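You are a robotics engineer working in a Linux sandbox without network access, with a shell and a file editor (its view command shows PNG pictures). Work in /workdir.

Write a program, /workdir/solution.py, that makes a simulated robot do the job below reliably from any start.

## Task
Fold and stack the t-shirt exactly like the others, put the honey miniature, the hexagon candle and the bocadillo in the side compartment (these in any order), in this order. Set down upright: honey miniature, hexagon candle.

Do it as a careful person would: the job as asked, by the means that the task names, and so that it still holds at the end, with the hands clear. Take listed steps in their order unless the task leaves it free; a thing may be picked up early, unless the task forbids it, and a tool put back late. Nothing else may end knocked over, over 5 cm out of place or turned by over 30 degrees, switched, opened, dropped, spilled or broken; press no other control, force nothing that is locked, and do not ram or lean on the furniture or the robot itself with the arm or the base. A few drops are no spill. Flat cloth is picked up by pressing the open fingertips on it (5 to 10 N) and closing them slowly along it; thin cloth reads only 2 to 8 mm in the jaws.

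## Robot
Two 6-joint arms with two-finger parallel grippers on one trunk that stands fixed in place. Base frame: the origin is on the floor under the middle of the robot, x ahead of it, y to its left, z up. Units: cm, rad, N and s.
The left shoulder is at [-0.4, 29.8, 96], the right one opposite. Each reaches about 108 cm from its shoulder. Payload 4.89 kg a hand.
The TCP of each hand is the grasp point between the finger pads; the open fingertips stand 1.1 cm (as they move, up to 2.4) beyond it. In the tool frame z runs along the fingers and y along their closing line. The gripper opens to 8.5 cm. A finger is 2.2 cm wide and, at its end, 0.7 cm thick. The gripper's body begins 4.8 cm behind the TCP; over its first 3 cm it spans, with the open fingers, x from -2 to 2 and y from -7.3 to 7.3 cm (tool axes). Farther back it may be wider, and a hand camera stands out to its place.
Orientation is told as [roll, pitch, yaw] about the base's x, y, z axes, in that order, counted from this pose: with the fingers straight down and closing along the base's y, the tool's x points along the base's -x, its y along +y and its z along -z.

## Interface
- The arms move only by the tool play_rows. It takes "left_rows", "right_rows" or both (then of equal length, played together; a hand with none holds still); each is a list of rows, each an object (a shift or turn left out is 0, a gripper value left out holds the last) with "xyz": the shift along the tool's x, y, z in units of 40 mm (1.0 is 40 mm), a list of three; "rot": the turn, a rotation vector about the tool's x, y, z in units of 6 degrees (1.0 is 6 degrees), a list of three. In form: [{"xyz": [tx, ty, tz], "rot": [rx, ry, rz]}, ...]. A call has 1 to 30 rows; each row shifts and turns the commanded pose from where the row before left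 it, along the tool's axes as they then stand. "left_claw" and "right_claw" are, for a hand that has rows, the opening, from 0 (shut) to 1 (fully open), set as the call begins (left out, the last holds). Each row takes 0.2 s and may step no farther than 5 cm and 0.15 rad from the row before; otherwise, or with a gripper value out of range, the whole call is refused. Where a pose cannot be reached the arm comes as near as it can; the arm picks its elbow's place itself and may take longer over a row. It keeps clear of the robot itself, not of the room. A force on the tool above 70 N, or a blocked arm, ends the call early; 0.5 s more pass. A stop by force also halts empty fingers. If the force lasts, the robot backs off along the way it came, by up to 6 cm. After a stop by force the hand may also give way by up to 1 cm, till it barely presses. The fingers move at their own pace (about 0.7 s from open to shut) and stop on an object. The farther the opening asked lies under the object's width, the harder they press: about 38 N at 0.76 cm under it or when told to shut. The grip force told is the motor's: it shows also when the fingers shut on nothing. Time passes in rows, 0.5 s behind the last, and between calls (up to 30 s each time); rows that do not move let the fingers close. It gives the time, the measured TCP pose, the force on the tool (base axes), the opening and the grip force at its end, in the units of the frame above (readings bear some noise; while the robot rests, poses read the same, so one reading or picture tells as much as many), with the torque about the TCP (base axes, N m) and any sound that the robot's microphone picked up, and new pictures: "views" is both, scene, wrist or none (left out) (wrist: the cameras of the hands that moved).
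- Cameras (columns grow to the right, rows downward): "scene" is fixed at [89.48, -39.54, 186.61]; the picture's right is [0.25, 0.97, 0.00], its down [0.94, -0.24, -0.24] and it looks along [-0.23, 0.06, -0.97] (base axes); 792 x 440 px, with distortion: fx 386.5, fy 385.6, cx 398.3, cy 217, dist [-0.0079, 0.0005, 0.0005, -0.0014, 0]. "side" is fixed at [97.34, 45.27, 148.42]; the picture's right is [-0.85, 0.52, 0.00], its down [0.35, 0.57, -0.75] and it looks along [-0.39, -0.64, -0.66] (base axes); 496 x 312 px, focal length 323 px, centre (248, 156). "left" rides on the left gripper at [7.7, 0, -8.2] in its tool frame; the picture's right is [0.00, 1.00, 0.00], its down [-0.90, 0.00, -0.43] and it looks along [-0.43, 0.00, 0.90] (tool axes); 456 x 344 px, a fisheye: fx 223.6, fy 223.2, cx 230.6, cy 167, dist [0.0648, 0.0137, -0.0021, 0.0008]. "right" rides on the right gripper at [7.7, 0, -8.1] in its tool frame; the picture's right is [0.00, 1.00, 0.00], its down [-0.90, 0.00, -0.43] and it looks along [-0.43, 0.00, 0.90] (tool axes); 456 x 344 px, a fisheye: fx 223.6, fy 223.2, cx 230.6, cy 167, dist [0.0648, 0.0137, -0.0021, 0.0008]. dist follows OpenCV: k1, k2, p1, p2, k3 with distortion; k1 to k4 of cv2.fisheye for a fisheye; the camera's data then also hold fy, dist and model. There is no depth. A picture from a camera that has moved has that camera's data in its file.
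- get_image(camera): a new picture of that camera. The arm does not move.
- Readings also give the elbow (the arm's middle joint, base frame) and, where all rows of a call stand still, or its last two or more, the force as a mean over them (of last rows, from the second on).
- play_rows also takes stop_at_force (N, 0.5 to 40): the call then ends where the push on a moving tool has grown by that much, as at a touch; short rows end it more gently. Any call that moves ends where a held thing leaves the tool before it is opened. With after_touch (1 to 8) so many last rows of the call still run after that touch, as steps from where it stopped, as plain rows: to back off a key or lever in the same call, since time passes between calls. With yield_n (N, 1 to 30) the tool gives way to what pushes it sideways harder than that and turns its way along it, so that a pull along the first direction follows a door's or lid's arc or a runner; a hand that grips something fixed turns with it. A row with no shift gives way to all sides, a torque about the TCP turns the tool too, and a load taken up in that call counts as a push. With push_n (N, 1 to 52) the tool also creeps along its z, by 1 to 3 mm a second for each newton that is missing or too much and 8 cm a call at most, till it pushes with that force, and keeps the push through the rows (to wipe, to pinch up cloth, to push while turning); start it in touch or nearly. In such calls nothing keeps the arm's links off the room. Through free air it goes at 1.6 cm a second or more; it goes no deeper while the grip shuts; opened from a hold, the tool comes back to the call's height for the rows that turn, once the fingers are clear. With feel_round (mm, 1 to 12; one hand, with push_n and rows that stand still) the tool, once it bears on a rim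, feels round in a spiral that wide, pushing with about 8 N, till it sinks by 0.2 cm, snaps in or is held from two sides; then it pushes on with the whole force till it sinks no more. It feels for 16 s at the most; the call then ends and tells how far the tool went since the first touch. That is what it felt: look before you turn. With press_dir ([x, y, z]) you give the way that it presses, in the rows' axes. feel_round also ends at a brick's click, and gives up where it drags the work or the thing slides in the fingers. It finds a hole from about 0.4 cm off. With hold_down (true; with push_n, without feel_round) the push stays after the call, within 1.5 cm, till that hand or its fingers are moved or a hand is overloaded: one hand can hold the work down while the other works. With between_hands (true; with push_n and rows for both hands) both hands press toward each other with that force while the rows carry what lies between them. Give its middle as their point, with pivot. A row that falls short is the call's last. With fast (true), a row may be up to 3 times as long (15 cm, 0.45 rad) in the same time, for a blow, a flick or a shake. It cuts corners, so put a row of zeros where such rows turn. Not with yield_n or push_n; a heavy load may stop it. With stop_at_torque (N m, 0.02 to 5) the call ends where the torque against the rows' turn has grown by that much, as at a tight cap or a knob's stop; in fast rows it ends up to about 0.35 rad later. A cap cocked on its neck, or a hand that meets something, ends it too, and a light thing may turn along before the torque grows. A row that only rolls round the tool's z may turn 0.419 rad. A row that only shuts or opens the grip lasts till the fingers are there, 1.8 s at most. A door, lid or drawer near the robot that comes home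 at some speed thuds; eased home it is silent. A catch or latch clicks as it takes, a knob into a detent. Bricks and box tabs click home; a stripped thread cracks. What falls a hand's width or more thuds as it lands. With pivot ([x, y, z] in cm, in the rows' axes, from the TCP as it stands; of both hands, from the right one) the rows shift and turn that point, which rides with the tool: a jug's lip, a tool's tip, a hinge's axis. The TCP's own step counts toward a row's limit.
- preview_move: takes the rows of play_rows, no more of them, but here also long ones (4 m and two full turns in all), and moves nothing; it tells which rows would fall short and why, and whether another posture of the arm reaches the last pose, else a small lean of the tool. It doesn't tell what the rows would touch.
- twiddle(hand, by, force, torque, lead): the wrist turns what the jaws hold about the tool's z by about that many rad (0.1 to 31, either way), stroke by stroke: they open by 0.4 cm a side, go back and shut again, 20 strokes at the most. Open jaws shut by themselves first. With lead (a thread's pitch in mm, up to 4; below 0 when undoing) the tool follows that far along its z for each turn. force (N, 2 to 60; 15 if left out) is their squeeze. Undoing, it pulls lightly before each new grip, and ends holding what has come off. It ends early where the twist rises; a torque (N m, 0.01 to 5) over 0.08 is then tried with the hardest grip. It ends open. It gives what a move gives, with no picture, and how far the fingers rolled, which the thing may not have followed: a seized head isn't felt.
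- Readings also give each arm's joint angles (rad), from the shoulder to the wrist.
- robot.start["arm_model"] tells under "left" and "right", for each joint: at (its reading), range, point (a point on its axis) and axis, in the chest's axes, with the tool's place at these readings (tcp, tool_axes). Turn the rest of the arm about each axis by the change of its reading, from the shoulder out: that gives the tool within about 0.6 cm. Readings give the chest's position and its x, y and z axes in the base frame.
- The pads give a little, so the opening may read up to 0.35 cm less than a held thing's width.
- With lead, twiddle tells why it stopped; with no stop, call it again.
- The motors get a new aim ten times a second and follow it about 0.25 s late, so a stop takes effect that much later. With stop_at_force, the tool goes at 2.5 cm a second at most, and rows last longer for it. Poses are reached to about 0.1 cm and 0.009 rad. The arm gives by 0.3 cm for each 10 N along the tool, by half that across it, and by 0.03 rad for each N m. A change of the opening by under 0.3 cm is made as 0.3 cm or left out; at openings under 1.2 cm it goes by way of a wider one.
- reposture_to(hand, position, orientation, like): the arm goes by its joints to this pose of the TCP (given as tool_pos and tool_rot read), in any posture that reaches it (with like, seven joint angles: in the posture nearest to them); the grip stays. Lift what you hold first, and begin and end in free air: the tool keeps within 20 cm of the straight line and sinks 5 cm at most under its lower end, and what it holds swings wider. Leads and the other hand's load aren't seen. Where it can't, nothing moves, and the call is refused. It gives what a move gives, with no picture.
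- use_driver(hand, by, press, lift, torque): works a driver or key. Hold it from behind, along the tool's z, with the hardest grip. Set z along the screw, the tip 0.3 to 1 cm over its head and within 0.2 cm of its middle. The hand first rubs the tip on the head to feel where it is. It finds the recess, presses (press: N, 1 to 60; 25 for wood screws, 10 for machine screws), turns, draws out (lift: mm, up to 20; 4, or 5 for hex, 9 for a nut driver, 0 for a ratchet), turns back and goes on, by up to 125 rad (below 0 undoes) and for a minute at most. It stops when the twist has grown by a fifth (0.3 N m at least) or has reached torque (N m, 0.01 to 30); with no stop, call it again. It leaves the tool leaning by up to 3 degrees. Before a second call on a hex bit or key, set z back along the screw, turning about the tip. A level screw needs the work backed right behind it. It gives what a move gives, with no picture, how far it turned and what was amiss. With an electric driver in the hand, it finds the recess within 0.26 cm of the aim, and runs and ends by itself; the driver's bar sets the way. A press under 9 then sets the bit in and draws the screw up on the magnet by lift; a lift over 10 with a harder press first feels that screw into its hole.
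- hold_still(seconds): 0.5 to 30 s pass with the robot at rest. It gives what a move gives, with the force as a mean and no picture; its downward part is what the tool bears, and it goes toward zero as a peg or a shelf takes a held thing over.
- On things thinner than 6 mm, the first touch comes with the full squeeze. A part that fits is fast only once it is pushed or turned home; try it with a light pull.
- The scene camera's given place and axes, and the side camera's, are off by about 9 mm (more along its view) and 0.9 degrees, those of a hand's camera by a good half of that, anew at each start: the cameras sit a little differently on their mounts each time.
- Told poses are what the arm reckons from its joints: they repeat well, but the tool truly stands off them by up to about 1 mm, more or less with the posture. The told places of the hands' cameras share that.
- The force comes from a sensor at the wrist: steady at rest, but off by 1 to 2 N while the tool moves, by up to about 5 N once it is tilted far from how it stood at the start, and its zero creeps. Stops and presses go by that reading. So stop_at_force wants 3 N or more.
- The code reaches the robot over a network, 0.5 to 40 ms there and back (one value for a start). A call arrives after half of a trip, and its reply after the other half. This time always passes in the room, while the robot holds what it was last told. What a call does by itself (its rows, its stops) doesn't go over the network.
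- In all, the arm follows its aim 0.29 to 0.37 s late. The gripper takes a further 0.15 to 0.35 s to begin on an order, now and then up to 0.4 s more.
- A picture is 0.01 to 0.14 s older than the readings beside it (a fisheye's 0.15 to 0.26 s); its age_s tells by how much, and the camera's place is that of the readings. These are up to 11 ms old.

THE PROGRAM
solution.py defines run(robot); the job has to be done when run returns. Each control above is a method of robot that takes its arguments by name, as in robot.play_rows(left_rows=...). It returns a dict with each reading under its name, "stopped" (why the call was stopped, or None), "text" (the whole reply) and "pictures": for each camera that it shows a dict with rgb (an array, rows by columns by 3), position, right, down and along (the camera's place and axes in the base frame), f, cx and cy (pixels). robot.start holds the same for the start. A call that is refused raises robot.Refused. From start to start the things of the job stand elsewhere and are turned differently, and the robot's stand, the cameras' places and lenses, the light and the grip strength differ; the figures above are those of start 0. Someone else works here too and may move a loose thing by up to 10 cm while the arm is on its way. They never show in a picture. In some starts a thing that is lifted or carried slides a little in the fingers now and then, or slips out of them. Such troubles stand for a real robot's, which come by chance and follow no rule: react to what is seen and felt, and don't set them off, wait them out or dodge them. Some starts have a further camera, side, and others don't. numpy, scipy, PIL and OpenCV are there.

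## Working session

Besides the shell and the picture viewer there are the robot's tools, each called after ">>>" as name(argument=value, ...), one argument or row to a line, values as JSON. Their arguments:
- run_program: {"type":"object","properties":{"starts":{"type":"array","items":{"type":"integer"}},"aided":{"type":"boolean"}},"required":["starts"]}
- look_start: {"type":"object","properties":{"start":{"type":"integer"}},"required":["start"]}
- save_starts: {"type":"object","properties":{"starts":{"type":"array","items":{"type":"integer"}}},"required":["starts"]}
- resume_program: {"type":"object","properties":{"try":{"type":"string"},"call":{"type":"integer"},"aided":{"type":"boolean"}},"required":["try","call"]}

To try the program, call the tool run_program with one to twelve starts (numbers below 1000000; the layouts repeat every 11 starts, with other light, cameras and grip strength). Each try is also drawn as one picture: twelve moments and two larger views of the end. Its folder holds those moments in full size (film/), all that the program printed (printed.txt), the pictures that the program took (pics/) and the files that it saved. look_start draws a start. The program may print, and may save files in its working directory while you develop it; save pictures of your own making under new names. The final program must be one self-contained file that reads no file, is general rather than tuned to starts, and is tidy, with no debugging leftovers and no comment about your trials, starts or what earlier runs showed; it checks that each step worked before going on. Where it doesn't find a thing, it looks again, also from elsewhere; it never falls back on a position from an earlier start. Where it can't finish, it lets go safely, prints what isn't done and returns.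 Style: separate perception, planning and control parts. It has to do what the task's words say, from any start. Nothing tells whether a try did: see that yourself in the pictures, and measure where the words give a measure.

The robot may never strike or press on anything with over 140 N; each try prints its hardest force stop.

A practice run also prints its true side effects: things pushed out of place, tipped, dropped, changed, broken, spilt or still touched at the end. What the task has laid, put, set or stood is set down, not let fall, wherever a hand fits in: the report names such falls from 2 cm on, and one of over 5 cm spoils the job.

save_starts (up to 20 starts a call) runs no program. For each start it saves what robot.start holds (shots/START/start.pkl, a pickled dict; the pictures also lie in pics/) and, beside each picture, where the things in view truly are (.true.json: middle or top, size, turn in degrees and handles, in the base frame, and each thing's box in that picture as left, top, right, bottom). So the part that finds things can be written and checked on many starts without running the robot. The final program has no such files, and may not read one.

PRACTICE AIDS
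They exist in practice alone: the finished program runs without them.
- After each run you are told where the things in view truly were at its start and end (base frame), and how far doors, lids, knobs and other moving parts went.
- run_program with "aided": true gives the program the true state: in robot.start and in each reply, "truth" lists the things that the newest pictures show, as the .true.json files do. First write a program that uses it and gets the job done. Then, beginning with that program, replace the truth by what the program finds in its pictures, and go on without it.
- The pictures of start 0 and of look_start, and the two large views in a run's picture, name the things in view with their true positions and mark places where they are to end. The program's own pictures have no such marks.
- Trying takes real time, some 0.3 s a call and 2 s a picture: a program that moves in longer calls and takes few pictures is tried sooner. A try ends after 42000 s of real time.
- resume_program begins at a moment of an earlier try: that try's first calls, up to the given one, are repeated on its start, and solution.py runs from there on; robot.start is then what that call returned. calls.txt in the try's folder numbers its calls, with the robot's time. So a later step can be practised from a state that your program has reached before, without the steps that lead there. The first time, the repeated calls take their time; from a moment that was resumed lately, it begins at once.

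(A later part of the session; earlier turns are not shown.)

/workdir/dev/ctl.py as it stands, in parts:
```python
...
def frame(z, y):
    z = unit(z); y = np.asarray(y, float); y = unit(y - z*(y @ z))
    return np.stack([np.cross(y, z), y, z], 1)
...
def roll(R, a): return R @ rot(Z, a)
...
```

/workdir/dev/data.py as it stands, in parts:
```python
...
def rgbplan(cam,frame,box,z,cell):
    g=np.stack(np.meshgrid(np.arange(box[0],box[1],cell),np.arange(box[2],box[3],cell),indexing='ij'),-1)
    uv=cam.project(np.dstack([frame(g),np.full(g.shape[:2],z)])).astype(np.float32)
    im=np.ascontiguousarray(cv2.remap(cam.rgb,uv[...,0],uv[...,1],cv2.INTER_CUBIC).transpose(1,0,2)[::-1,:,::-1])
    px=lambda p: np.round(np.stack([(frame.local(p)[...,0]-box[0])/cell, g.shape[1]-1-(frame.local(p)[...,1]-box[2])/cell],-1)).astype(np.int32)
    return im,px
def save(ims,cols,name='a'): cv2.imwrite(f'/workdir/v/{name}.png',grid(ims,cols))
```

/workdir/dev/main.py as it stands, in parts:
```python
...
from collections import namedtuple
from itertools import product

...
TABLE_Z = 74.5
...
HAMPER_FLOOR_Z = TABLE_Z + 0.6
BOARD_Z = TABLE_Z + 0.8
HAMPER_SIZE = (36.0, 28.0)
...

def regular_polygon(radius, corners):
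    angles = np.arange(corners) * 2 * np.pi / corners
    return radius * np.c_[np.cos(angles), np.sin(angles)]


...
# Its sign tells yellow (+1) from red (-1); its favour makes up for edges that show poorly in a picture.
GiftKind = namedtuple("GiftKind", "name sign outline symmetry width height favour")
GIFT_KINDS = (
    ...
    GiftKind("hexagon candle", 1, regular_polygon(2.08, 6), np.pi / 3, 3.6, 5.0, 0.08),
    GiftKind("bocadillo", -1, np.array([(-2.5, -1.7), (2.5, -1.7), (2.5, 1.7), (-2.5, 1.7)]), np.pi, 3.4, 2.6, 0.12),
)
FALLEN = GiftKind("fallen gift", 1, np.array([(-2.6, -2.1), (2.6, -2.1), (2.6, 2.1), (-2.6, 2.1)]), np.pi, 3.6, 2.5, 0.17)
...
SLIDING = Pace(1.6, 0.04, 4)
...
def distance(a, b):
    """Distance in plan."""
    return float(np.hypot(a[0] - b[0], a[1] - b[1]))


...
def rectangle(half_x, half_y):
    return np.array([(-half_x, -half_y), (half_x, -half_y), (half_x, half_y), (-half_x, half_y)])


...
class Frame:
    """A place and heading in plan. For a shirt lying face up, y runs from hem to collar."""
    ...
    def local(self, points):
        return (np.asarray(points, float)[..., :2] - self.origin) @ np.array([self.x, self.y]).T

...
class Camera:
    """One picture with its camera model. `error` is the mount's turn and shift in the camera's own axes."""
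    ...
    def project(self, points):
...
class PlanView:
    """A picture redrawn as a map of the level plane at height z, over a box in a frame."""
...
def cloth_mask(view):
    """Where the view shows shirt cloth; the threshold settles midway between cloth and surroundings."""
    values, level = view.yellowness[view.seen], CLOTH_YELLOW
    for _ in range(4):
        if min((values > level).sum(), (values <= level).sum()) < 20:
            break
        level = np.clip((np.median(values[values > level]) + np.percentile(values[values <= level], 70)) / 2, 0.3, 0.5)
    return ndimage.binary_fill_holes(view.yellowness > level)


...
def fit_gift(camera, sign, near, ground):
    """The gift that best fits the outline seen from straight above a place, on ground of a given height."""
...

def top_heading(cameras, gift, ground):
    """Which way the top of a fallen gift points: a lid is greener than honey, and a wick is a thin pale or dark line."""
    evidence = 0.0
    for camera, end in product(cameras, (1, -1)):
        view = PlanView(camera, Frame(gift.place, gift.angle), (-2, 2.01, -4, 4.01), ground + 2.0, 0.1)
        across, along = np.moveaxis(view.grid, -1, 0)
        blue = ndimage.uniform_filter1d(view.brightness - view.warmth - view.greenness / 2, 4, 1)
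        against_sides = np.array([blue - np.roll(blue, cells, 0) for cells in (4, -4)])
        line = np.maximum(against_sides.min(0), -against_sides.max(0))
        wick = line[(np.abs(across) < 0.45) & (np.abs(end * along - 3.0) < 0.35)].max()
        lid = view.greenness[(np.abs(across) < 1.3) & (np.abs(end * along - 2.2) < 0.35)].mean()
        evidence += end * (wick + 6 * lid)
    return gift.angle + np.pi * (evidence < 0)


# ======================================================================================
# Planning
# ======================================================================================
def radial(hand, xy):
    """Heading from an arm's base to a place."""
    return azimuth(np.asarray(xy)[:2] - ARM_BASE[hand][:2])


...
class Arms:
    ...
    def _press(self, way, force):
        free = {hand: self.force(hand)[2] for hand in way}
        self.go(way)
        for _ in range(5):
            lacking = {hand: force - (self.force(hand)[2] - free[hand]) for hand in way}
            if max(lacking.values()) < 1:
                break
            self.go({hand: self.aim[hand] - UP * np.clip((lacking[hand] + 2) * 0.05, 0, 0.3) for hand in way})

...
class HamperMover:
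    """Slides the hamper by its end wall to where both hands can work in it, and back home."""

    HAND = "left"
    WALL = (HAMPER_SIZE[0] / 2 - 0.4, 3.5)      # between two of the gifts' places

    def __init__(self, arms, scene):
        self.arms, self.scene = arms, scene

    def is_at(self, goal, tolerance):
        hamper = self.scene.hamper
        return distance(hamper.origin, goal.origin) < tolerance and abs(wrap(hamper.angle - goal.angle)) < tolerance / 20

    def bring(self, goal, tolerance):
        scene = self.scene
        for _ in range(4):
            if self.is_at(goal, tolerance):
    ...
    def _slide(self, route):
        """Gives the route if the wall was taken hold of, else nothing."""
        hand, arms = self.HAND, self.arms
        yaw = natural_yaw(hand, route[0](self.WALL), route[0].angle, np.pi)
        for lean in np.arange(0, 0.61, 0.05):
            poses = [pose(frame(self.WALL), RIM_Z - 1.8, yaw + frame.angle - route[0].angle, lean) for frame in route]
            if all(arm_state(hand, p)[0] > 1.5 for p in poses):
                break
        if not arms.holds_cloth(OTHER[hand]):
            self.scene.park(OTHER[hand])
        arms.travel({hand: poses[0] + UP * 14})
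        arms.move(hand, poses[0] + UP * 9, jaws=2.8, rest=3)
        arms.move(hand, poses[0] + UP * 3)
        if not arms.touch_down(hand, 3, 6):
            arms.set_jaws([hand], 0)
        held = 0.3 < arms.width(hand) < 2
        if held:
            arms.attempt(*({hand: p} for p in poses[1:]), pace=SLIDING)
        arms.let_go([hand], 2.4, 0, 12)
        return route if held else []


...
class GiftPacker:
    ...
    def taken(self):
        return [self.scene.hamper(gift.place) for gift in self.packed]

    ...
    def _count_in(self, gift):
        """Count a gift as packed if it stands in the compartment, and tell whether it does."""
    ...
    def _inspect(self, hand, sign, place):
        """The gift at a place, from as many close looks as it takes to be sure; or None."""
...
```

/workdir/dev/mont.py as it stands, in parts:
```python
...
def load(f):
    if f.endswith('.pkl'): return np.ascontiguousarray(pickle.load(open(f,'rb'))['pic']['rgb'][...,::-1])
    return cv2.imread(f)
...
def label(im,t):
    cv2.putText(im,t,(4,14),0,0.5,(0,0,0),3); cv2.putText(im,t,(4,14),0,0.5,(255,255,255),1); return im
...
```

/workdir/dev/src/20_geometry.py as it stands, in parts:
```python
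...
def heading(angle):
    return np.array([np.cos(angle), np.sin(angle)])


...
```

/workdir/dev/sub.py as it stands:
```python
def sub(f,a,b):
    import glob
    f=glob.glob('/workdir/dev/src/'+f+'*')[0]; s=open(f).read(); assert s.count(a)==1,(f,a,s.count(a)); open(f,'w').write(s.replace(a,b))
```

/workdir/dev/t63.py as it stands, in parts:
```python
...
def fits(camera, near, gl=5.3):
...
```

View /workdir/v/a.png

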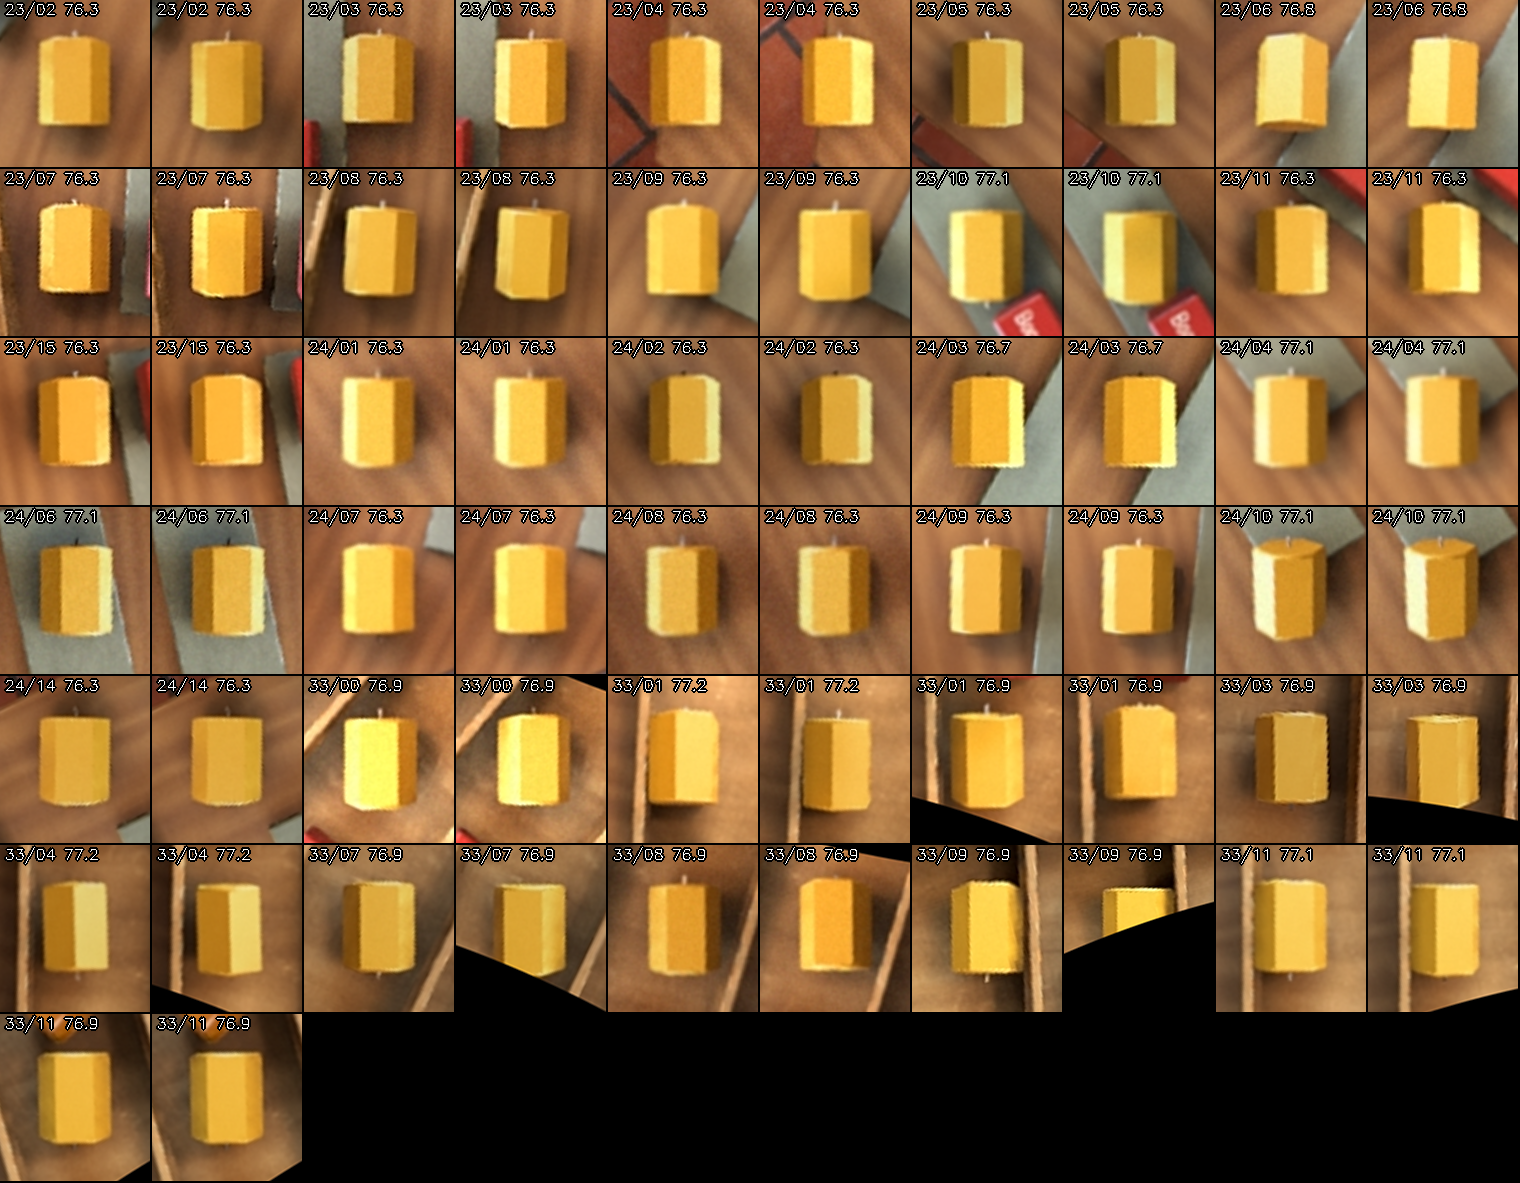

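```bash
cd /workdir/dev; cat > t98.py <<'E'
from main import *; from data import *
import collections
D=pickle.load(open('looks.pkl','rb')); I,R=pickle.load(open('/tmp/r96.pkl','rb'))
G=collections.OrderedDict()
for i,r in zip(I,R):
    f,p,e,t,pl,tr=D[i]; key=(f.split('/')[3],t['name'][:3],tuple(np.round(np.array(t['centre'][:2]),1)),t['tilt'])
    if 20<t['tilt']<160 and Camera(p,e).project(np.array(t['centre']))[1]<270: G.setdefault(key,[]).append((i,r))
cases=[];seen=set()
for key,v in G.items():
    k2=(key[0],key[1],tuple(np.round(np.array(key[2])/1.5)))
    if k2 in seen: continue
    seen.add(k2); v=v[:3]; S=np.array([[x[2] for x in r[2:4]] for i,r in v]); j,k=np.unravel_index(S.argmax(),S.shape)
    t=D[v[0][0]][3]; g=min((TABLE_Z,HAMPER_FLOOR_Z,BOARD_Z),key=lambda z:abs(z-t['foot_top_z'][0]))
    cases.append((key,[(D[i][1],D[i][2]) for i,r in v],v[j][1][k+2],k,g))
pickle.dump(cases,open('/tmp/lying.pkl','wb'))
ims=[]
for n,(key,pics,(place,ang,sc),k,g) in enumerate(cases):
    cams=[Camera(*x) for x in pics]; W=[];L=[]
    for camera in cams:
        view = PlanView(camera, Frame(place, ang), (-2, 2.01, -4, 4.01), g + 2.0, 0.1)
        across, along = np.moveaxis(view.grid, -1, 0)
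        blue = ndimage.uniform_filter1d(view.brightness - view.warmth - view.greenness / 2, 4, 1)
        against_sides = np.array([blue - np.roll(blue, cells, 0) for cells in (4, -4)])
        line = np.maximum(against_sides.min(0), -against_sides.max(0))
        W.append([line[(np.abs(across) < 0.45) & (np.abs(end * along - 3.0) < 0.35)].max() for end in (1,-1)])
        L.append([view.greenness[(np.abs(across) < 1.3) & (np.abs(end * along - 2.2) < 0.35)].mean() for end in (1,-1)])
    print(n,key[0][1:3],key[0][-2:],key[1],'jar' if k else 'can',len(cams),'wick',np.mean(W,0),'lid',np.mean(L,0), 'dl %.2f'%np.mean(np.array(L)@(1,-1)))
    im,px=rgbplan(cams[0],Frame(place,ang),(-3.5,3.5,-4.5,4.5),g+2,.06); ims.append(label(im,f"{n}"))
save(ims,12)
E
python t98.py
```

```text
0 23 02 hex can 3 wick [ 0.42 -0.02] lid [-0.3  -0.29] dl -0.00
1 23 02 hon jar 3 wick [0.26 0.07] lid [-0.26 -0.42] dl 0.16
2 23 03 hon jar 3 wick [0.29 0.06] lid [-0.25 -0.46] dl 0.21
3 23 03 hex can 3 wick [0.48 0.04] lid [-0.27 -0.32] dl 0.05
4 23 04 hex can 3 wick [0.45 0.04] lid [-0.27 -0.29] dl 0.02
5 23 05 hex can 3 wick [0.58 0.03] lid [-0.25 -0.26] dl 0.01
6 23 06 hex can 3 wick [0.16 0.28] lid [-0.1  -0.19] dl 0.09
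7 23 07 hon can 3 wick [0.13 0.1 ] lid [-0.22 -0.54] dl 0.32
8 23 07 hex can 3 wick [0.52 0.16] lid [-0.25 -0.32] dl 0.08
9 23 08 hex can 3 wick [0.56 0.08] lid [-0.22 -0.27] dl 0.05
10 23 09 hon jar 3 wick [0.15 0.05] lid [-0.2  -0.37] dl 0.17
11 23 09 hex can 3 wick [0.47 0.03] lid [-0.19 -0.23] dl 0.04
12 23 10 hon jar 3 wick [0.09 0.13] lid [-0.18 -0.36] dl 0.18
13 23 10 hex can 3 wick [0.07 0.01] lid [-0.23 -0.22] dl -0.01
14 23 11 hex can 3 wick [0.53 0.03] lid [-0.24 -0.25] dl 0.01
15 23 15 hex can 3 wick [0.56 0.04] lid [-0.31 -0.31] dl -0.00
16 24 01 hon jar 1 wick [ 0.02 -0.05] lid [-0.35 -0.23] dl -0.12
17 24 01 hex can 1 wick [0.32 0.04] lid [-0.24 -0.23] dl -0.01
18 24 02 hex can 1 wick [0.05 0.27] lid [-0.28 -0.27] dl -0.01
19 24 02 hon jar 1 wick [0.6  0.15] lid [-0.44 -0.25] dl -0.20
20 24 03 hon jar 1 wick [0.44 0.2 ] lid [-0.32 -0.28] dl -0.04
21 24 03 hex can 1 wick [0.17 0.27] lid [-0.28 -0.29] dl 0.01
22 24 04 hex can 1 wick [0.22 0.06] lid [-0.25 -0.25] dl -0.00
23 24 06 hex can 1 wick [0.03 0.39] lid [-0.24 -0.26] dl 0.02
24 24 06 hon jar 1 wick [0.12 0.07] lid [-0.45 -0.22] dl -0.22
25 24 06 hon jar 1 wick [0.05 0.08] lid [-0.41 -0.2 ] dl -0.21
26 24 07 hex can 1 wick [ 0.05 -0.01] lid [-0.2  -0.23] dl 0.03
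27 24 07 hon jar 1 wick [0.09 0.05] lid [-0.23 -0.38] dl 0.15
28 24 08 hon jar 1 wick [0.1  0.01] lid [-0.28 -0.37] dl 0.09
29 24 08 hex can 1 wick [0.39 0.11] lid [-0.28 -0.27] dl -0.01
30 24 09 hex can 1 wick [0.55 0.06] lid [-0.27 -0.3 ] dl 0.02
31 24 09 hon jar 1 wick [ 0.05 -0.03] lid [-0.45 -0.27] dl -0.18
32 24 10 hex jar 1 wick [0.35 0.02] lid [-0.31 -0.29] dl -0.03
33 24 10 hon can 1 wick [-0.05  0.01] lid [-0.38 -0.23] dl -0.15
34 24 10 hon jar 3 wick [0.42 0.05] lid [-0.4  -0.24] dl -0.16
35 24 11 hon jar 1 wick [0.34 0.05] lid [-0.29 -0.4 ] dl 0.11
36 24 14 hon jar 1 wick [0.56 0.15] lid [-0.25 -0.47] dl 0.22
37 24 14 hon jar 1 wick [0.66 0.07] lid [-0.24 -0.46] dl 0.22
38 24 14 hex can 1 wick [0.04 0.49] lid [-0.25 -0.27] dl 0.02
39 33 00 hex can 3 wick [0.09 0.66] lid [-0.1  -0.14] dl 0.04
40 33 00 hon jar 3 wick [0.23 0.06] lid [-0.36 -0.35] dl -0.00
41 33 01 hon jar 3 wick [0.39 0.08] lid [-0.3  -0.48] dl 0.18
42 33 01 hex can 3 wick [ 0.33 -0.08] lid [-0.26 -0.31] dl 0.05
43 33 01 hex can 3 wick [0.66 0.08] lid [-0.22 -0.27] dl 0.05
44 33 02 hon jar 3 wick [0.02 0.04] lid [-0.33 -0.23] dl -0.10
45 33 03 hex can 3 wick [0.06 0.08] lid [-0.23 -0.28] dl 0.05
46 33 04 hex can 3 wick [0.04 0.14] lid [-0.23 -0.29] dl 0.06
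47 33 07 hex can 3 wick [0.04 0.29] lid [-0.23 -0.28] dl 0.05
48 33 07 hon jar 3 wick [0.11 0.21] lid [-0.4  -0.31] dl -0.09
49 33 08 hex can 3 wick [0.01 0.52] lid [-0.32 -0.36] dl 0.04
50 33 08 hon jar 2 wick [0.06 0.02] lid [-0.3  -0.35] dl 0.04
51 33 09 hon can 3 wick [0.05 0.  ] lid [-0.31 -0.35] dl 0.03
52 33 09 hex can 3 wick [0.13 0.27] lid [-0.17 -0.27] dl 0.11
53 33 10 hon jar 3 wick [0.02 0.08] lid [-0.4  -0.32] dl -0.08
54 33 10 hon jar 3 wick [0.06 0.12] lid [-0.46 -0.26] dl -0.19
55 33 11 hex can 3 wick [0.02 0.19] lid [-0.19 -0.25] dl 0.06
56 33 11 hex can 1 wick [0.04 0.16] lid [-0.23 -0.26] dl 0.03
57 33 11 hon jar 3 wick [0.06 0.04] lid [-0.19 -0.38] dl 0.18
```

View /workdir/v/a.png

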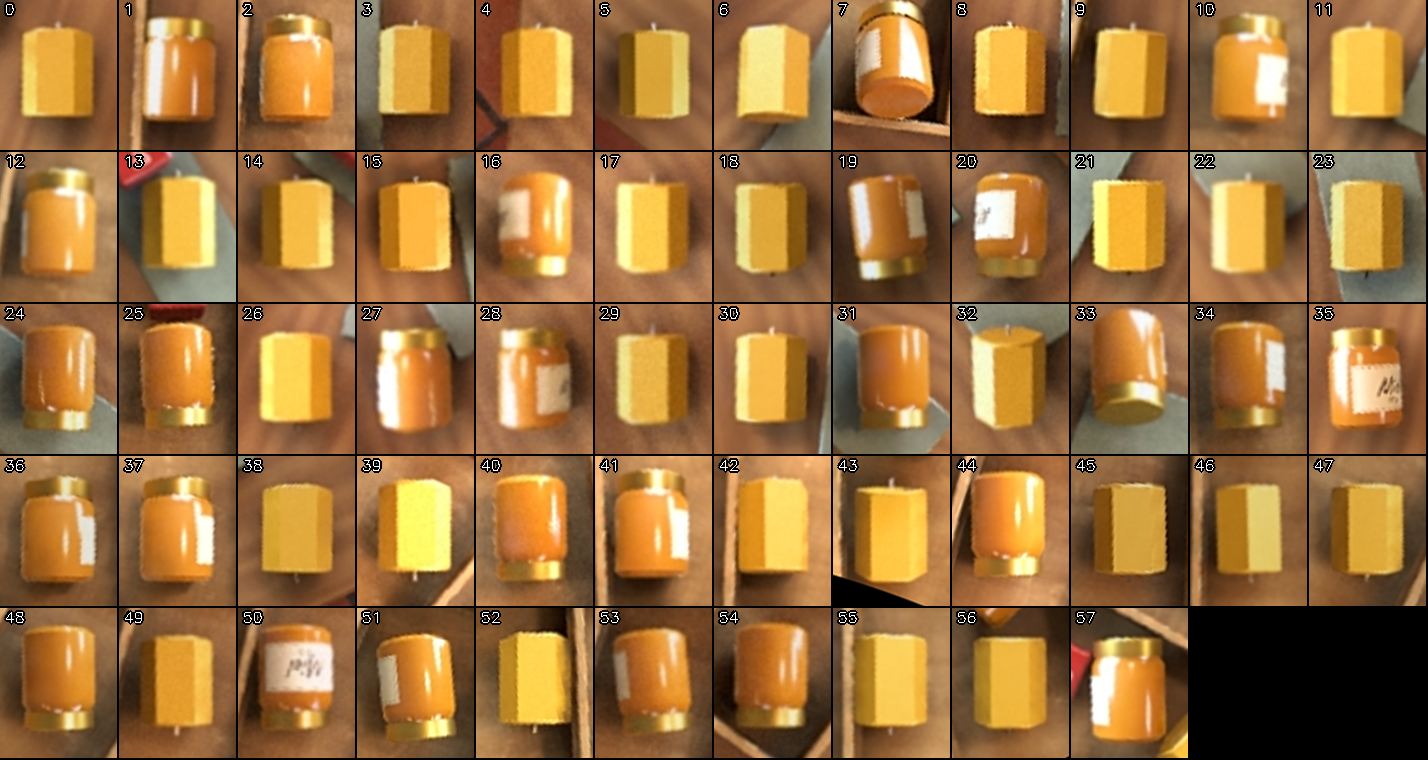

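```bash
cd /workdir/dev; cat > t99.py <<'E'
from main import *; from data import *
cases=pickle.load(open('/tmp/lying.pkl','rb'))
neg={16,18,19,20,21,23,24,25,31,33,34,38,39,40,44,45,46,47,48,49,50,51,52,53,54,55,56}
V=[]
for n,(key,pics,(place,ang,sc),k,g) in enumerate(cases):
    V.append((-1 if n in neg else 1,key[1]=='hon',k,[PlanView(Camera(*x), Frame(place, ang), (-2, 2.01, -4, 4.01), g + 2.0, 0.1) for x in pics]))
across, along = np.moveaxis(V[0][3][0].grid, -1, 0)
for at,half,ac in ((2.2,.35,1.3),(2.4,.35,1.3),(2.5,.3,1.3),(2.6,.3,1.3),(2.5,.45,1.3),(2.5,.3,1.0),(2.5,.3,1.6)):
    r=np.array([s*np.mean([e*v.greenness[(abs(across)<ac)&(abs(e*along-at)<half)].mean()*2 for v in vs for e in (1,-1)]) for s,jar,k,vs in V]); J=np.array([v[1] for v in V])
    print(at,half,ac,'jar',np.sort(r[J])[:6],'candle',np.sort(r[~J])[:4])
def wick(view,at,half):
    blue = ndimage.uniform_filter1d(view.brightness - view.warmth - view.greenness / 2, 4, 1)
    against_sides = np.array([blue - np.roll(blue, cells, 0) for cells in (4, -4)])
    line = np.maximum(against_sides.min(0), -against_sides.max(0))
    return sum(end*line[(np.abs(across) < 0.45) & (np.abs(end * along - at) < half)].max() for end in (1,-1))
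for at,half in ((3,.35),(2.9,.35),(2.8,.35),(2.9,.45),(2.8,.25)):
    r=np.array([s*np.mean([wick(v,at,half) for v in vs]) for s,jar,k,vs in V]); print(at,half,'candle',np.sort(r[~J])[:8],'jar',np.sort(r[J])[:4])
body=(abs(across)<1.5)&(abs(along)<1.5)
print('body',[np.sort([np.mean([np.percentile(v.greenness[body],30) for v in vs]) for s,jar,k,vs in V if jar==j]) for j in (0,1)])
print('gl',[np.sort([np.mean([np.std(v.yellowness[(abs(across)<1.6)&(abs(along)<2.2)]) for v in vs]) for s,jar,k,vs in V if jar==j]) for j in (0,1)])
print('along-var',[np.sort([np.mean([np.std(v.greenness[5:36,18:63],axis=1).mean() for v in vs]) for s,jar,k,vs in V if jar==j]).round(3) for j in (0,1)])
E
python t99.py
```

```text
2.2 0.35 1.3 jar [-0.04 -0.03  0.    0.04  0.08  0.09] candle [-0.11 -0.06 -0.06 -0.05]
2.4 0.35 1.3 jar [-0.01 -0.    0.04  0.07  0.1   0.11] candle [-0.12 -0.1  -0.09 -0.07]
2.5 0.3 1.3 jar [-0.    0.02  0.05  0.06  0.11  0.12] candle [-0.14 -0.13 -0.12 -0.11]
2.6 0.3 1.3 jar [-0.02  0.03  0.04  0.07  0.1   0.11] candle [-0.15 -0.13 -0.13 -0.12]
2.5 0.45 1.3 jar [-0.02  0.02  0.04  0.05  0.09  0.1 ] candle [-0.12 -0.11 -0.09 -0.08]
2.5 0.3 1.0 jar [-0.03  0.02  0.06  0.06  0.12  0.13] candle [-0.15 -0.14 -0.12 -0.11]
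2.5 0.3 1.6 jar [0.02 0.02 0.04 0.05 0.11 0.11] candle [-0.12 -0.12 -0.12 -0.1 ]
3 0.35 candle [-0.13  0.02  0.06  0.06  0.1   0.1   0.11  0.14] jar [-0.45 -0.36 -0.24 -0.17]
2.9 0.35 candle [-0.13  0.02  0.06  0.06  0.1   0.1   0.11  0.14] jar [-0.45 -0.3  -0.24 -0.17]
2.8 0.35 candle [-0.13  0.02  0.04  0.06  0.1   0.11  0.13  0.14] jar [-0.48 -0.24 -0.21 -0.18]
2.9 0.45 candle [-0.13  0.02  0.06  0.06  0.09  0.1   0.11  0.14] jar [-0.45 -0.34 -0.24 -0.17]
2.8 0.25 candle [-0.13  0.02  0.02  0.06  0.11  0.11  0.14  0.15] jar [-0.51 -0.21 -0.17 -0.17]
body [array([-0.39, -0.37, -0.35, -0.34, -0.32, -0.31, -0.3 , -0.29, -0.28, -0.28, -0.28, -0.28, -0.28, -0.27, -0.27, -0.27, -0.26, -0.26, -0.26, -0.26, -0.25, -0.25, -0.24, -0.24, -0.23, -0.23, -0.22,
       -0.22, -0.18, -0.17, -0.09], dtype=float32), array([-0.54, -0.54, -0.53, -0.53, -0.52, -0.51, -0.51, -0.51, -0.51, -0.49, -0.49, -0.49, -0.48, -0.47, -0.47, -0.46, -0.46, -0.45, -0.44, -0.44, -0.43, -0.43, -0.4 , -0.39, -0.39, -0.28, -0.23],
      dtype=float32)]
gl [array([0.04, 0.06, 0.06, 0.07, 0.07, 0.08, 0.08, 0.08, 0.08, 0.08, 0.09, 0.09, 0.1 , 0.11, 0.11, 0.11, 0.12, 0.12, 0.12, 0.12, 0.13, 0.13, 0.14, 0.14, 0.14, 0.15, 0.16, 0.18, 0.2 , 0.24, 0.26],
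      dtype=float32), array([0.13, 0.14, 0.14, 0.15, 0.15, 0.15, 0.15, 0.16, 0.16, 0.17, 0.17, 0.17, 0.17, 0.17, 0.18, 0.18, 0.18, 0.19, 0.19, 0.2 , 0.2 , 0.21, 0.21, 0.22, 0.23, 0.23, 0.27], dtype=float32)]
along-var [array([0.  , 0.  , 0.  , 0.01, 0.01, 0.01, 0.01, 0.01, 0.01, 0.01, 0.01, 0.01, 0.01, 0.01, 0.01, 0.01, 0.01, 0.01, 0.01, 0.01, 0.01, 0.01, 0.01, 0.01, 0.01, 0.01, 0.01, 0.01, 0.02, 0.02, 0.04],
      dtype=float32), array([0.06, 0.06, 0.06, 0.06, 0.06, 0.07, 0.07, 0.07, 0.07, 0.07, 0.07, 0.07, 0.08, 0.08, 0.08, 0.08, 0.08, 0.08, 0.08, 0.09, 0.1 , 0.11, 0.11, 0.13, 0.14, 0.16, 0.17], dtype=float32)]
```

```bash
cd /workdir/dev; cat >> t99.py <<'E'
print()
for at,half,ac in ((2.3,.35,1.3),(2.4,.35,1.3),(2.5,.3,1.3),(2.4,.45,1.5),(2.5,.3,1.6),(2.3,.5,1.6)):
    for name,f in (('hue',lambda v,m:v.greenness[m].sum()/v.warmth[m].sum()),('med',lambda v,m:np.median(v.greenness[m])),('p25',lambda v,m:np.percentile(v.greenness[m],25)),('medhue',lambda v,m:np.median(v.greenness[m]/np.maximum(v.warmth[m],.1)))):
        r=np.array([s*np.mean([e*f(v,(abs(across)<ac)&(abs(e*along-at)<half))*2 for v in vs for e in (1,-1)]) for s,jar,k,vs in V])
        print(at,half,ac,name,np.sort(r[J])[:6].round(3),np.median(r[J]).round(3))
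E
python t99.py | tail -24
```

```text
2.3 0.35 1.3 hue [-inf -inf 0.   0.01 0.01 0.01] 0.073
2.3 0.35 1.3 med [-0.03  0.    0.01  0.06  0.08  0.09] 0.192
2.3 0.35 1.3 p25 [0.03 0.04 0.05 0.13 0.13 0.13] 0.149
2.3 0.35 1.3 medhue [-1.85 -0.87 -0.01 -0.01  0.    0.02] 0.069
2.4 0.35 1.3 hue [-inf -inf 0.02 0.02 0.02 0.02] 0.073
2.4 0.35 1.3 med [-0.04  0.03  0.04  0.04  0.11  0.11] 0.195
2.4 0.35 1.3 p25 [0.01 0.06 0.09 0.12 0.13 0.14] 0.168
2.4 0.35 1.3 medhue [-1.83 -0.86 -0.02  0.01  0.01  0.03] 0.068
2.5 0.3 1.3 hue [-inf -inf 0.   0.03 0.03 0.04] 0.078
2.5 0.3 1.3 med [-0.03  0.02  0.04  0.07  0.12  0.12] 0.203
2.5 0.3 1.3 p25 [0.01 0.08 0.1  0.11 0.14 0.15] 0.181
2.5 0.3 1.3 medhue [-1.81 -0.86 -0.04  0.02  0.03  0.04] 0.068
2.4 0.45 1.5 hue [-inf -inf 0.02 0.02 0.03 0.03] 0.074
2.4 0.45 1.5 med [-0.01  0.01  0.03  0.05  0.09  0.09] 0.183
2.4 0.45 1.5 p25 [0.03 0.07 0.08 0.12 0.12 0.13] 0.161
2.4 0.45 1.5 medhue [-1.82 -0.86 -0.02  0.02  0.02  0.03] 0.068
2.5 0.3 1.6 hue [-inf -inf 0.01 0.03 0.04 0.04] 0.076
2.5 0.3 1.6 med [-0.01  0.01  0.05  0.06  0.11  0.11] 0.187
2.5 0.3 1.6 p25 [0.03 0.08 0.1  0.12 0.13 0.13] 0.17
2.5 0.3 1.6 medhue [-1.81 -0.85 -0.04  0.02  0.03  0.04] 0.072
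2.3 0.5 1.6 hue [  -inf -11.41   0.01   0.02   0.02   0.02] 0.069
2.3 0.5 1.6 med [-0.04  0.01  0.04  0.04  0.04  0.08] 0.179
2.3 0.5 1.6 p25 [0.02 0.05 0.07 0.1  0.1  0.11] 0.133
2.3 0.5 1.6 medhue [-1.83 -0.86 -0.02  0.01  0.01  0.02] 0.067/workdir/dev/t99.py:24: RuntimeWarning: divide by zero encountered in scalar divide
  for name,f in (('hue',lambda v,m:v.greenness[m].sum()/v.warmth[m].sum()),('med',lambda v,m:np.median(v.greenness[m])),('p25',lambda v,m:np.percentile(v.greenness[m],25)),('medhue',lambda v,m:np.median(v.greenness[m]/np.maximum(v.warmth[m],.1)))):
```

```bash
cd /workdir/dev; cat sub.py build.py; grep -n "FALLEN" src/*; sed -n '/def crowding/,/^def placements/p' src/60_planning.py; grep -n "def rectangle" -A4 src/*; grep -n "def grasp" -A22 src/70_control.py
```

```text
def sub(f,a,b):
    import glob
    f=glob.glob('/workdir/dev/src/'+f+'*')[0]; s=open(f).read(); assert s.count(a)==1,(f,a,s.count(a)); open(f,'w').write(s.replace(a,b))
#!/usr/bin/env python3
import glob
src=''.join(open(f).read() for f in sorted(glob.glob('/workdir/dev/src/*.py'))).rstrip()+'\n'
open('/workdir/dev/main.py','w').write(src)
src/10_head.py:69:FALLEN = GiftKind("fallen gift", 1, np.array([(-2.6, -2.1), (2.6, -2.1), (2.6, 2.1), (-2.6, 2.1)]), np.pi, 3.6, 2.5, 0.17)
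src/10_head.py:70:FALLEN_JAWS = 6.0
src/55_gift_eyes.py:38:    for kind in GIFT_KINDS + (FALLEN,):
src/55_gift_eyes.py:43:        if kind is FALLEN:
src/60_planning.py:314:        fingers = lying(rectangle(FALLEN_JAWS / 2 + 0.75, 1.1) + (push, 0.4))
src/90_gifts.py:55:        if gift is None or gift.kind is FALLEN:
src/90_gifts.py:82:        if gift.kind is FALLEN:
src/90_gifts.py:101:            if fits[-1].score > 0.7 and fits[-1].kind is not FALLEN:
src/90_gifts.py:104:        if best.kind is FALLEN:
src/90_gifts.py:148:        arms.move(hand, grip + UP * 18, grip + UP * 7, pace=BRISK, jaws=FALLEN_JAWS)
def crowding(*margins):
    """A cost that grows steeply as any margin runs out; margins are summed over their last axis."""
    return sum(np.exp(-np.clip(margin, -30, 30) / 1.5).sum(-1) for margin in margins)


def placements(xs, ys, headings):
src/20_geometry.py:32:def rectangle(half_x, half_y):
src/20_geometry.py-33-    return np.array([(-half_x, -half_y), (half_x, -half_y), (half_x, half_y), (-half_x, half_y)])
src/20_geometry.py-34-
src/20_geometry.py-35-
src/20_geometry.py-36-def along_outline(polygon, spacing):
146:    def grasp(self, hand, width):
147-        """Close on a rigid thing of about this width, firmly but not hard; False if there is none."""
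148-        for squeeze in (0.45, 0.8, 1.15):
149-            self.set_jaws([hand], width - squeeze)
150-            if self.reading[hand + "_grip_force"] > 12:
151-                return True
152-        return False
153-
154-
```

```bash
cd /workdir/dev; python - <<'E'
from sub import sub
sub('20','''def rectangle(half_x, half_y):
    return np.array([(-half_x, -half_y), (half_x, -half_y), (half_x, half_y), (-half_x, half_y)])


''','')
sub('10','''def regular_polygon(''','''def rectangle(half_x, half_y):
    return np.array([(-half_x, -half_y), (half_x, -half_y), (half_x, half_y), (-half_x, half_y)])


def regular_polygon(''')
sub('10','''symmetry width height favour")''','''symmetry width height favour fallen", defaults=(False,))''')
sub('10','''np.array([(-2.5, -1.7), (2.5, -1.7), (2.5, 1.7), (-2.5, 1.7)]), np.pi''','''rectangle(2.5, 1.7), np.pi''')
sub('10','''FALLEN = GiftKind("fallen gift", 1, np.array([(-2.6, -2.1), (2.6, -2.1), (2.6, 2.1), (-2.6, 2.1)]), np.pi, 3.6, 2.5, 0.17)
''','''FALLEN_KINDS = (
    GiftKind("honey miniature", 1, rectangle(2.95, 2.1), np.pi, 4.0, 2.5, 0.24, True),
    GiftKind("hexagon candle", 1, rectangle(2.6, 2.1), np.pi, 3.6, 2.5, 0.22, True),
)
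''')
sub('55','GIFT_KINDS + (FALLEN,)','GIFT_KINDS + FALLEN_KINDS')
sub('55','if kind is FALLEN:','if kind.fallen:')
s=open('src/55_gift_eyes.py').read(); i=s.index('def top_heading')
open('src/55_gift_eyes.py','w').write(s[:i]+'''def top_heading(cameras, gift, ground):
    """Which way the top of a fallen gift points. The candle is of one colour all along and ends in a wick, a thin pale
    or dark line; the jar is mottled, and its lid is greener than honey."""
    wick, lid, mottle = 0.0, 0.0, []
    for camera, end in product(cameras, (1, -1)):
        view = PlanView(camera, Frame(gift.place, gift.angle), (-2, 2.01, -4, 4.01), ground + 2.0, 0.1)
        across, along = np.moveaxis(view.grid, -1, 0)
        blue = ndimage.uniform_filter1d(view.brightness - view.warmth - view.greenness / 2, 4, 1)
        against_sides = np.array([blue - np.roll(blue, cells, 0) for cells in (4, -4)])
        line = np.maximum(against_sides.min(0), -against_sides.max(0))
        wick += end * line[(np.abs(across) < 0.45) & (np.abs(end * along - 3.0) < 0.35)].max()
        lid += end * np.percentile(view.greenness[(np.abs(across) < 1.5) & (np.abs(end * along - 2.4) < 0.45)], 25)
        mottle.append(view.greenness[5:-5, 18:-18].std(1).mean())
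    return gift.angle + np.pi * ((lid if np.mean(mottle) > 0.045 else wick) < 0)


''')
sub('90','''        if gift is None or gift.kind is FALLEN:
            return False
        x, y = place = self.scene.hamper.local(gift.place)
''','''        if gift is None or gift.kind.fallen or any(distance(gift.place, place) < 2.5 for place in self.taken()):
            return False
        x, y = place = self.scene.hamper.local(gift.place)
''')
sub('90','        if gift.kind is FALLEN:\n','        if gift.kind.fallen:\n')
sub('90','fits[-1].kind is not FALLEN','not fits[-1].kind.fallen')
sub('90','''        if best.kind is FALLEN:
            best = best._replace(angle=top_heading(cameras, best, ground))
        return best if best.score > 0.45 else None
''','''        if best.kind.fallen:
            return best._replace(angle=top_heading(cameras, best, ground)) if best.score > 0.57 else None
        return best if best.score > 0.45 else None
''')
sub('80','''    WALL = (HAMPER_SIZE[0] / 2 - 0.4, 3.5)      # between two of the gifts' places

    def __init__(self, arms, scene):
        self.arms, self.scene = arms, scene
''','''    WALL_X = HAMPER_SIZE[0] / 2 - 0.4

    def __init__(self, arms, scene):
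        self.arms, self.scene = arms, scene
        self.holds = cycle((3.5, -3.5, 7.5, 0.0))       # places along the wall, for when a gift is in a finger's way
        self.wall = (self.WALL_X, next(self.holds))
''')
sub('80','route[0](self.WALL)','route[0](self.wall)'); sub('80','frame(self.WALL)','frame(self.wall)')
sub('80','''pace=SLIDING)
''','''pace=SLIDING)
        else:
            self.wall = (self.WALL_X, next(self.holds))
''')
sub('80','''        for _ in range(4):
            if self.is_at''','''        for _ in range(5):
            if self.is_at''')
sub('10','from itertools import product','from itertools import cycle, product')
E
python build.py; grep -n "FALLEN\b" *.py | grep -v "^t[0-9]\|solution_0" ; sed -n '/^def top_heading/,/^# ==/p' main.py | tail -8
```

```text
dry.py:26:    M.fit_collar=collar; M.logo_point=lambda c,n,z:np.r_[n,z]; M.judge_fold=lambda *a:np.array((3. if mode=='untidy' and st['n']<2 else 1.,1.,1.,1.)); fallen=[1,1,1]*(mode=="fallen"); M.fit_gift=lambda c,sg,n,g:M.Gift(M.FALLEN if sg>0 and fallen and fallen.pop() else M.GIFT_KINDS[0 if sg>0 else 2],n,s*1.3,.8)
e2.py:2:sub('10','''Gift = namedtuple("Gift", "kind place angle score")''','''FALLEN = GiftKind("fallen gift", 1, np.array([(-2.6, -2.1), (2.6, -2.1), (2.6, 2.1), (-2.6, 2.1)]), np.pi, 3.6, 1.7, 0.1)
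e2.py:18:    for kind in GIFT_KINDS + (FALLEN,):
e2.py:23:        if kind is FALLEN:                  # the jar's side bears a white label and highlights
e2.py:29:    if best.kind is FALLEN:
e2.py:73:        if gift.kind is FALLEN:
e2.py:80:            if gift is None or gift.kind is FALLEN or not self._in_compartment(gift):
e25.py:10:sub('55', '''    if best.kind is FALLEN:
e25.py:13:''', '''    return best._replace(angle=top_heading(camera, best, ground)) if best.kind is FALLEN else best
e25.py:119:        if gift is None or gift.kind is FALLEN:
e25.py:147:        if gift.kind is FALLEN:
e25.py:165:            if fits[-1].score > 0.7 and fits[-1].kind is not FALLEN:
e25c.py:3:    return best._replace(angle=top_heading(camera, best, ground)) if best.kind is FALLEN else best
e25c.py:27:            if fits[-1].score > 0.7 and fits[-1].kind is not FALLEN:
e25c.py:35:            if fits[-1].score > (0.7 if sign > 0 else 0.45) and fits[-1].kind is not FALLEN:
e25c.py:38:        if best.kind is FALLEN:
e3.py:12:sub('55','''        if kind is FALLEN:                  # the jar's side bears a white label and highlights
e3.py:14:''','''        if kind is FALLEN:
        line = np.maximum(against_sides.min(0), -against_sides.max(0))
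        wick += end * line[(np.abs(across) < 0.45) & (np.abs(end * along - 3.0) < 0.35)].max()
        lid += end * np.percentile(view.greenness[(np.abs(across) < 1.5) & (np.abs(end * along - 2.4) < 0.45)], 25)
        mottle.append(view.greenness[5:-5, 18:-18].std(1).mean())
    return gift.angle + np.pi * ((lid if np.mean(mottle) > 0.045 else wick) < 0)


# ======================================================================================
```

```bash
cd /workdir/dev; python - <<'E'
from sub import sub
sub('90','''        if gift is None or gift.kind.fallen or any(distance(gift.place, place) < 2.5 for place in self.taken()):
''','''        if gift is None or gift.kind.fallen:
''')
sub('90','''        seen = [self._inspect(hand, gift.kind.sign, place) for gift, place in zip(self.packed, self.taken())]
        self.packed = []
        for gift in seen:
            self._count_in(gift)
''','''        believed, self.packed = self.packed, []
        for gift in believed:
            self._count_in(self._inspect(hand, gift.kind.sign, scene.hamper(gift.place)))
''')
sub('90','"""The gift at a place, from as many close looks as it takes to be sure; or None."""','"""The gift at a place, from as many close looks as it takes to be sure; None if there is none but a packed one."""')
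sub('90','''        if best.kind.fallen:
            return best._replace(angle=top_heading(cameras, best, ground)) if best.score > 0.57 else None
        return best if best.score > 0.45 else None
''','''        if best.score < (0.57 if best.kind.fallen else 0.45) or any(distance(best.place, other) < 2.5 for other in self.taken()):
            return None
        return best._replace(angle=top_heading(cameras, best, ground)) if best.kind.fallen else best
''')
E
python build.py; sed -i 's/M.FALLEN if/M.FALLEN_KINDS[0] if/' dry.py; cat dry.py | head -60; cat > t100.py <<'E'
"""all close looks of self-contained runs: what the fit says"""
from off import *
import sys
out=[]
for d in sorted(sum((glob.glob(f'/workdir/runs/{r}_*') for r in sys.argv[1:]),[])):
    for f in sorted(glob.glob(d+'/pics/*.json')):
        if not f.endswith(('left.json','right.json')): continue
        p=json.load(open(f))
        if not (103.2<p['position'][2]<104 and p['along'][2]<-.85): continue
        p['rgb']=np.array(Image.open(f[:-4]+'png').convert('RGB')); c=Camera(p); hand='left' if 'left' in f else 'right'
        near=c.position[:2]+3*heading(radial(hand,c.position[:2]))
        g=fit_gift(c,1,near,75.2); b=fit_gift(c,-1,near,75.2)
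        if b.score>.6: continue
        out.append((f,g.kind.name[:3],g.kind.fallen,g.score))
        if g.kind.fallen or g.score<.68: print(f[14:],g.kind.name[:3],g.kind.fallen,round(g.score,2),flush=True)
print(len(out),np.percentile([o[3] for o in out if not o[2]],(0,5,50)))
E
ls -d /workdir/runs/03[012]* /workdir/runs/02[5-9]* | sed 's/_.*//' | uniq -c; (timeout 550 python t100.py 031 032 > /tmp/a.txt &  timeout 550 python t100.py 025 026 027 > /tmp/b.txt; wait; cat /tmp/a.txt /tmp/b.txt)
```

```text
"""kinematic dry run of main.py with stubbed perception"""
import traceback, sys, os, pickle, numpy as np, importlib, harness, fake, tweak
from data import S13
W=pickle.load(open('world13.pkl','rb')); os.makedirs('/tmp/dry',exist_ok=True); os.chdir('/tmp/dry')
import main as M
for s in [int(a) for a in sys.argv[2:]] or S13[:11]:
    importlib.reload(M); mode=sys.argv[1]; w=W[s]; T=M.Frame(*w['pile']); r=fake.Fake(s%11); open('log.txt','w').close(); G=[g for g in w['gifts']]
    from data import load, truth
    t=truth(load('013',s,'heap.*'),'yellow t-shirt'); k=np.array(t['own_corners']); old=r.play_rows; st={'n':0,'gifts':[M.Spot(1,G[0]),M.Spot(1,G[1]),M.Spot(-1,G[2])],'face':mode=='down'}
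    def play(**kw):
        out=old(**kw)
        for h in M.HANDS:
            c=kw.get(h+'_claw')
            if c==0: r.st[h+'_width']=.5*(not any(f.f_code.co_name=='catch_clinging' for f,_ in traceback.walk_stack(None)) or (mode=='snag' and st['n']==1 and h=='left'))
            if c is not None: r.st[h+'_grip_force']=20
        return r.reply()
    r.play_rows=play; r.get_image=lambda camera: dict(pictures=r.start['pictures'])
    M.spot_pile=lambda c:T.origin; M.calibrate=lambda p,n,s:(np.zeros(6),n); M.fit_pile=lambda c,l:(T,.3) if M.distance(l,T.origin)<1e-6 else (M.Frame(l,T.angle),.8); M.fit_hamper=lambda c,g,*a:(g[0],.08); M.find_table=lambda c,i:w['table']
    M.spot_gifts=lambda *a:list(st['gifts']); M.spot_loose_cloth=lambda *a:np.array(t['centre'][:2]); M.cloth_footprint=lambda c,near,pile:M.Footprint(np.array(t['centre'][:2]),k[2:,:2]) if M.distance(near,t['centre'])<.1 else M.Footprint(near,near+M.regular_polygon(18,30))
    M.sleeve_grip=lambda f:M.Grip(k[3,:2],-M.heading(M.azimuth(f.middle-k[2,:2])-.4),True)
    def hc(c,top):
        st['h']=st.get('h',0)+1; L=(38 if mode=='short' and st['h']<3 else 49 if st['h']==1 else 45); return top[:3]+np.array([(2,0,-L),(2,1,1-L),(2,5,2.-L)])
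    M.hanging_cloth=hc; M.top_heading=lambda c,g,z:g.angle
    def collar(c,site,pile):
        st['n']+=1; return site,(.6 if mode in('bad','flip') and st['n']<(5 if mode=='flip' else 3) else .2),not((st['face'] or mode=='flip') and st['n']<(5 if mode=='flip' else 3))
    M.fit_collar=collar; M.logo_point=lambda c,n,z:np.r_[n,z]; M.judge_fold=lambda *a:np.array((3. if mode=='untidy' and st['n']<2 else 1.,1.,1.,1.)); fallen=[1,1,1]*(mode=="fallen"); M.fit_gift=lambda c,sg,n,g:M.Gift(M.FALLEN_KINDS[0] if sg>0 and fallen and fallen.pop() else M.GIFT_KINDS[0 if sg>0 else 2],n,s*1.3,.8)
    p=harness.Proxy(r,M); p.save=False; harness.instrument(M,p); M.run(p); print('layout',s%11,'clock',round(r.st['clock']),'calls',p.calls); os.system(f'cp log.txt log{s%11}.txt')
     12 /workdir/runs/025
     12 /workdir/runs/026
     12 /workdir/runs/027
      1 /workdir/runs/028
      1 /workdir/runs/029
      1 /workdir/runs/030
     12 /workdir/runs/031
     12 /workdir/runs/032
031_start6603/pics/175_right.json hon True 0.54
031_start6603/pics/177_right.json hon True 0.58
031_start6603/pics/208_right.json hon True 0.35
031_start6603/pics/211_right.json hon True 0.51
031_start6604/pics/166_right.json hon True 0.46
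031_start6604/pics/196_right.json hon False 0.68
031_start6605/pics/167_right.json hon True 0.47
031_start6605/pics/170_right.json hon True 0.47
031_start6605/pics/172_right.json hon True 0.56
031_start6606/pics/172_right.json hon True 0.54
031_start6606/pics/174_right.json hon True 0.62
031_start6607/pics/219_right.json hon False 0.66
031_start6607/pics/221_right.json hex True 0.57
031_start6608/pics/170_right.json hex True 0.54
031_start6608/pics/173_right.json hon True 0.66
031_start6609/pics/184_right.json hon True 0.31
031_start6609/pics/186_right.json hon True 0.25
032_start7701/pics/221_right.json hon True 0.83
032_start7701/pics/223_right.json hon True 0.81
032_start7701/pics/225_right.json hon True 0.48
032_start7701/pics/267_right.json hon True 0.88
032_start7701/pics/291_right.json hon True 0.91
032_start7701/pics/314_right.json hon True 0.91
032_start7701/pics/338_right.json hon True 0.89
032_start7701/pics/363_right.json hon True 0.84
032_start7701/pics/389_right.json hon True 0.85
032_start7701/pics/414_right.json hon True 0.86
032_start7701/pics/439_right.json hon True 0.85
032_start7701/pics/464_right.json hon True 0.95
032_start7701/pics/489_right.json hon True 0.85
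032_start7701/pics/514_right.json hon True 0.94
032_start7701/pics/539_right.json hon True 0.93
032_start7703/pics/202_right.json hon True 0.34
032_start7703/pics/204_right.json hon True 0.57
032_start7704/pics/232_right.json hon True 0.47
032_start7704/pics/234_right.json hon True 0.61
032_start7706/pics/171_right.json hon True 0.49
032_start7706/pics/173_right.json hon True 0.52
032_start7707/pics/221_right.json hon True 0.32
032_start7707/pics/223_right.json hon True 0.37
032_start7707/pics/239_right.json hon True 0.47
032_start7708/pics/167_right.json hon True 0.59
032_start7708/pics/169_right.json hon True 0.57
032_start7708/pics/172_right.json hon True 0.58
153 [0.66 0.73 0.89]Traceback (most recent call last):
  File "/workdir/dev/t100.py", line 16, in <module>
    print(len(out),np.percentile([o[3] for o in out if not o[2]],(0,5,50)))
                   ~~~~~~~~~~~~~^^^^^^^^^^^^^^^^^^^^^^^^^^^^^^^^^^^^^^^^^^
    return _quantile_unchecked(
        a, q, axis, out, overwrite_input, method, keepdims, weights)
    return _ureduce(a,
                    func=_quantile_ureduce_func,
    ...<5 lines>...
                    overwrite_input=overwrite_input,
                    method=method)
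    r = func(a, **kwargs)
    result = _quantile(arr,
                       quantiles=q,
    ...<2 lines>...
                       out=out,
                       weights=wgt)
    slices_having_nans = np.isnan(arr[-1, ...])
                                  ~~~^^^^^^^^^
IndexError: index -1 is out of bounds for axis 0 with size 0
```

```bash
cd /workdir/dev; cat > t101.py <<'E'
from off import *
ims=[]
for l in open('/tmp/a.txt'):
    w=l.split()
    if len(w)!=4 or not w[0].endswith('json') or float(w[3])<.5 or ('7701' in w[0] and int(w[0].split('/')[-1][:3])>270): continue
    f='/workdir/runs/'+w[0]; p=json.load(open(f)); p['rgb']=np.array(Image.open(f[:-4]+'png').convert('RGB')); c=Camera(p)
    near=c.position[:2]+3*heading(radial('right',c.position[:2])); b=fit_gift(c,-1,near,75.2)
    im,px=rgbplan(c,Frame(near,np.pi/2),(-8,8,-8,8),78,.09); ims.append(label(im,f"{w[0][9:13]}/{w[0][19:22]} {w[3]} b{b.score:.2f}"))
save(ims,7)
E
python t101.py
```

```text
(no output)
```

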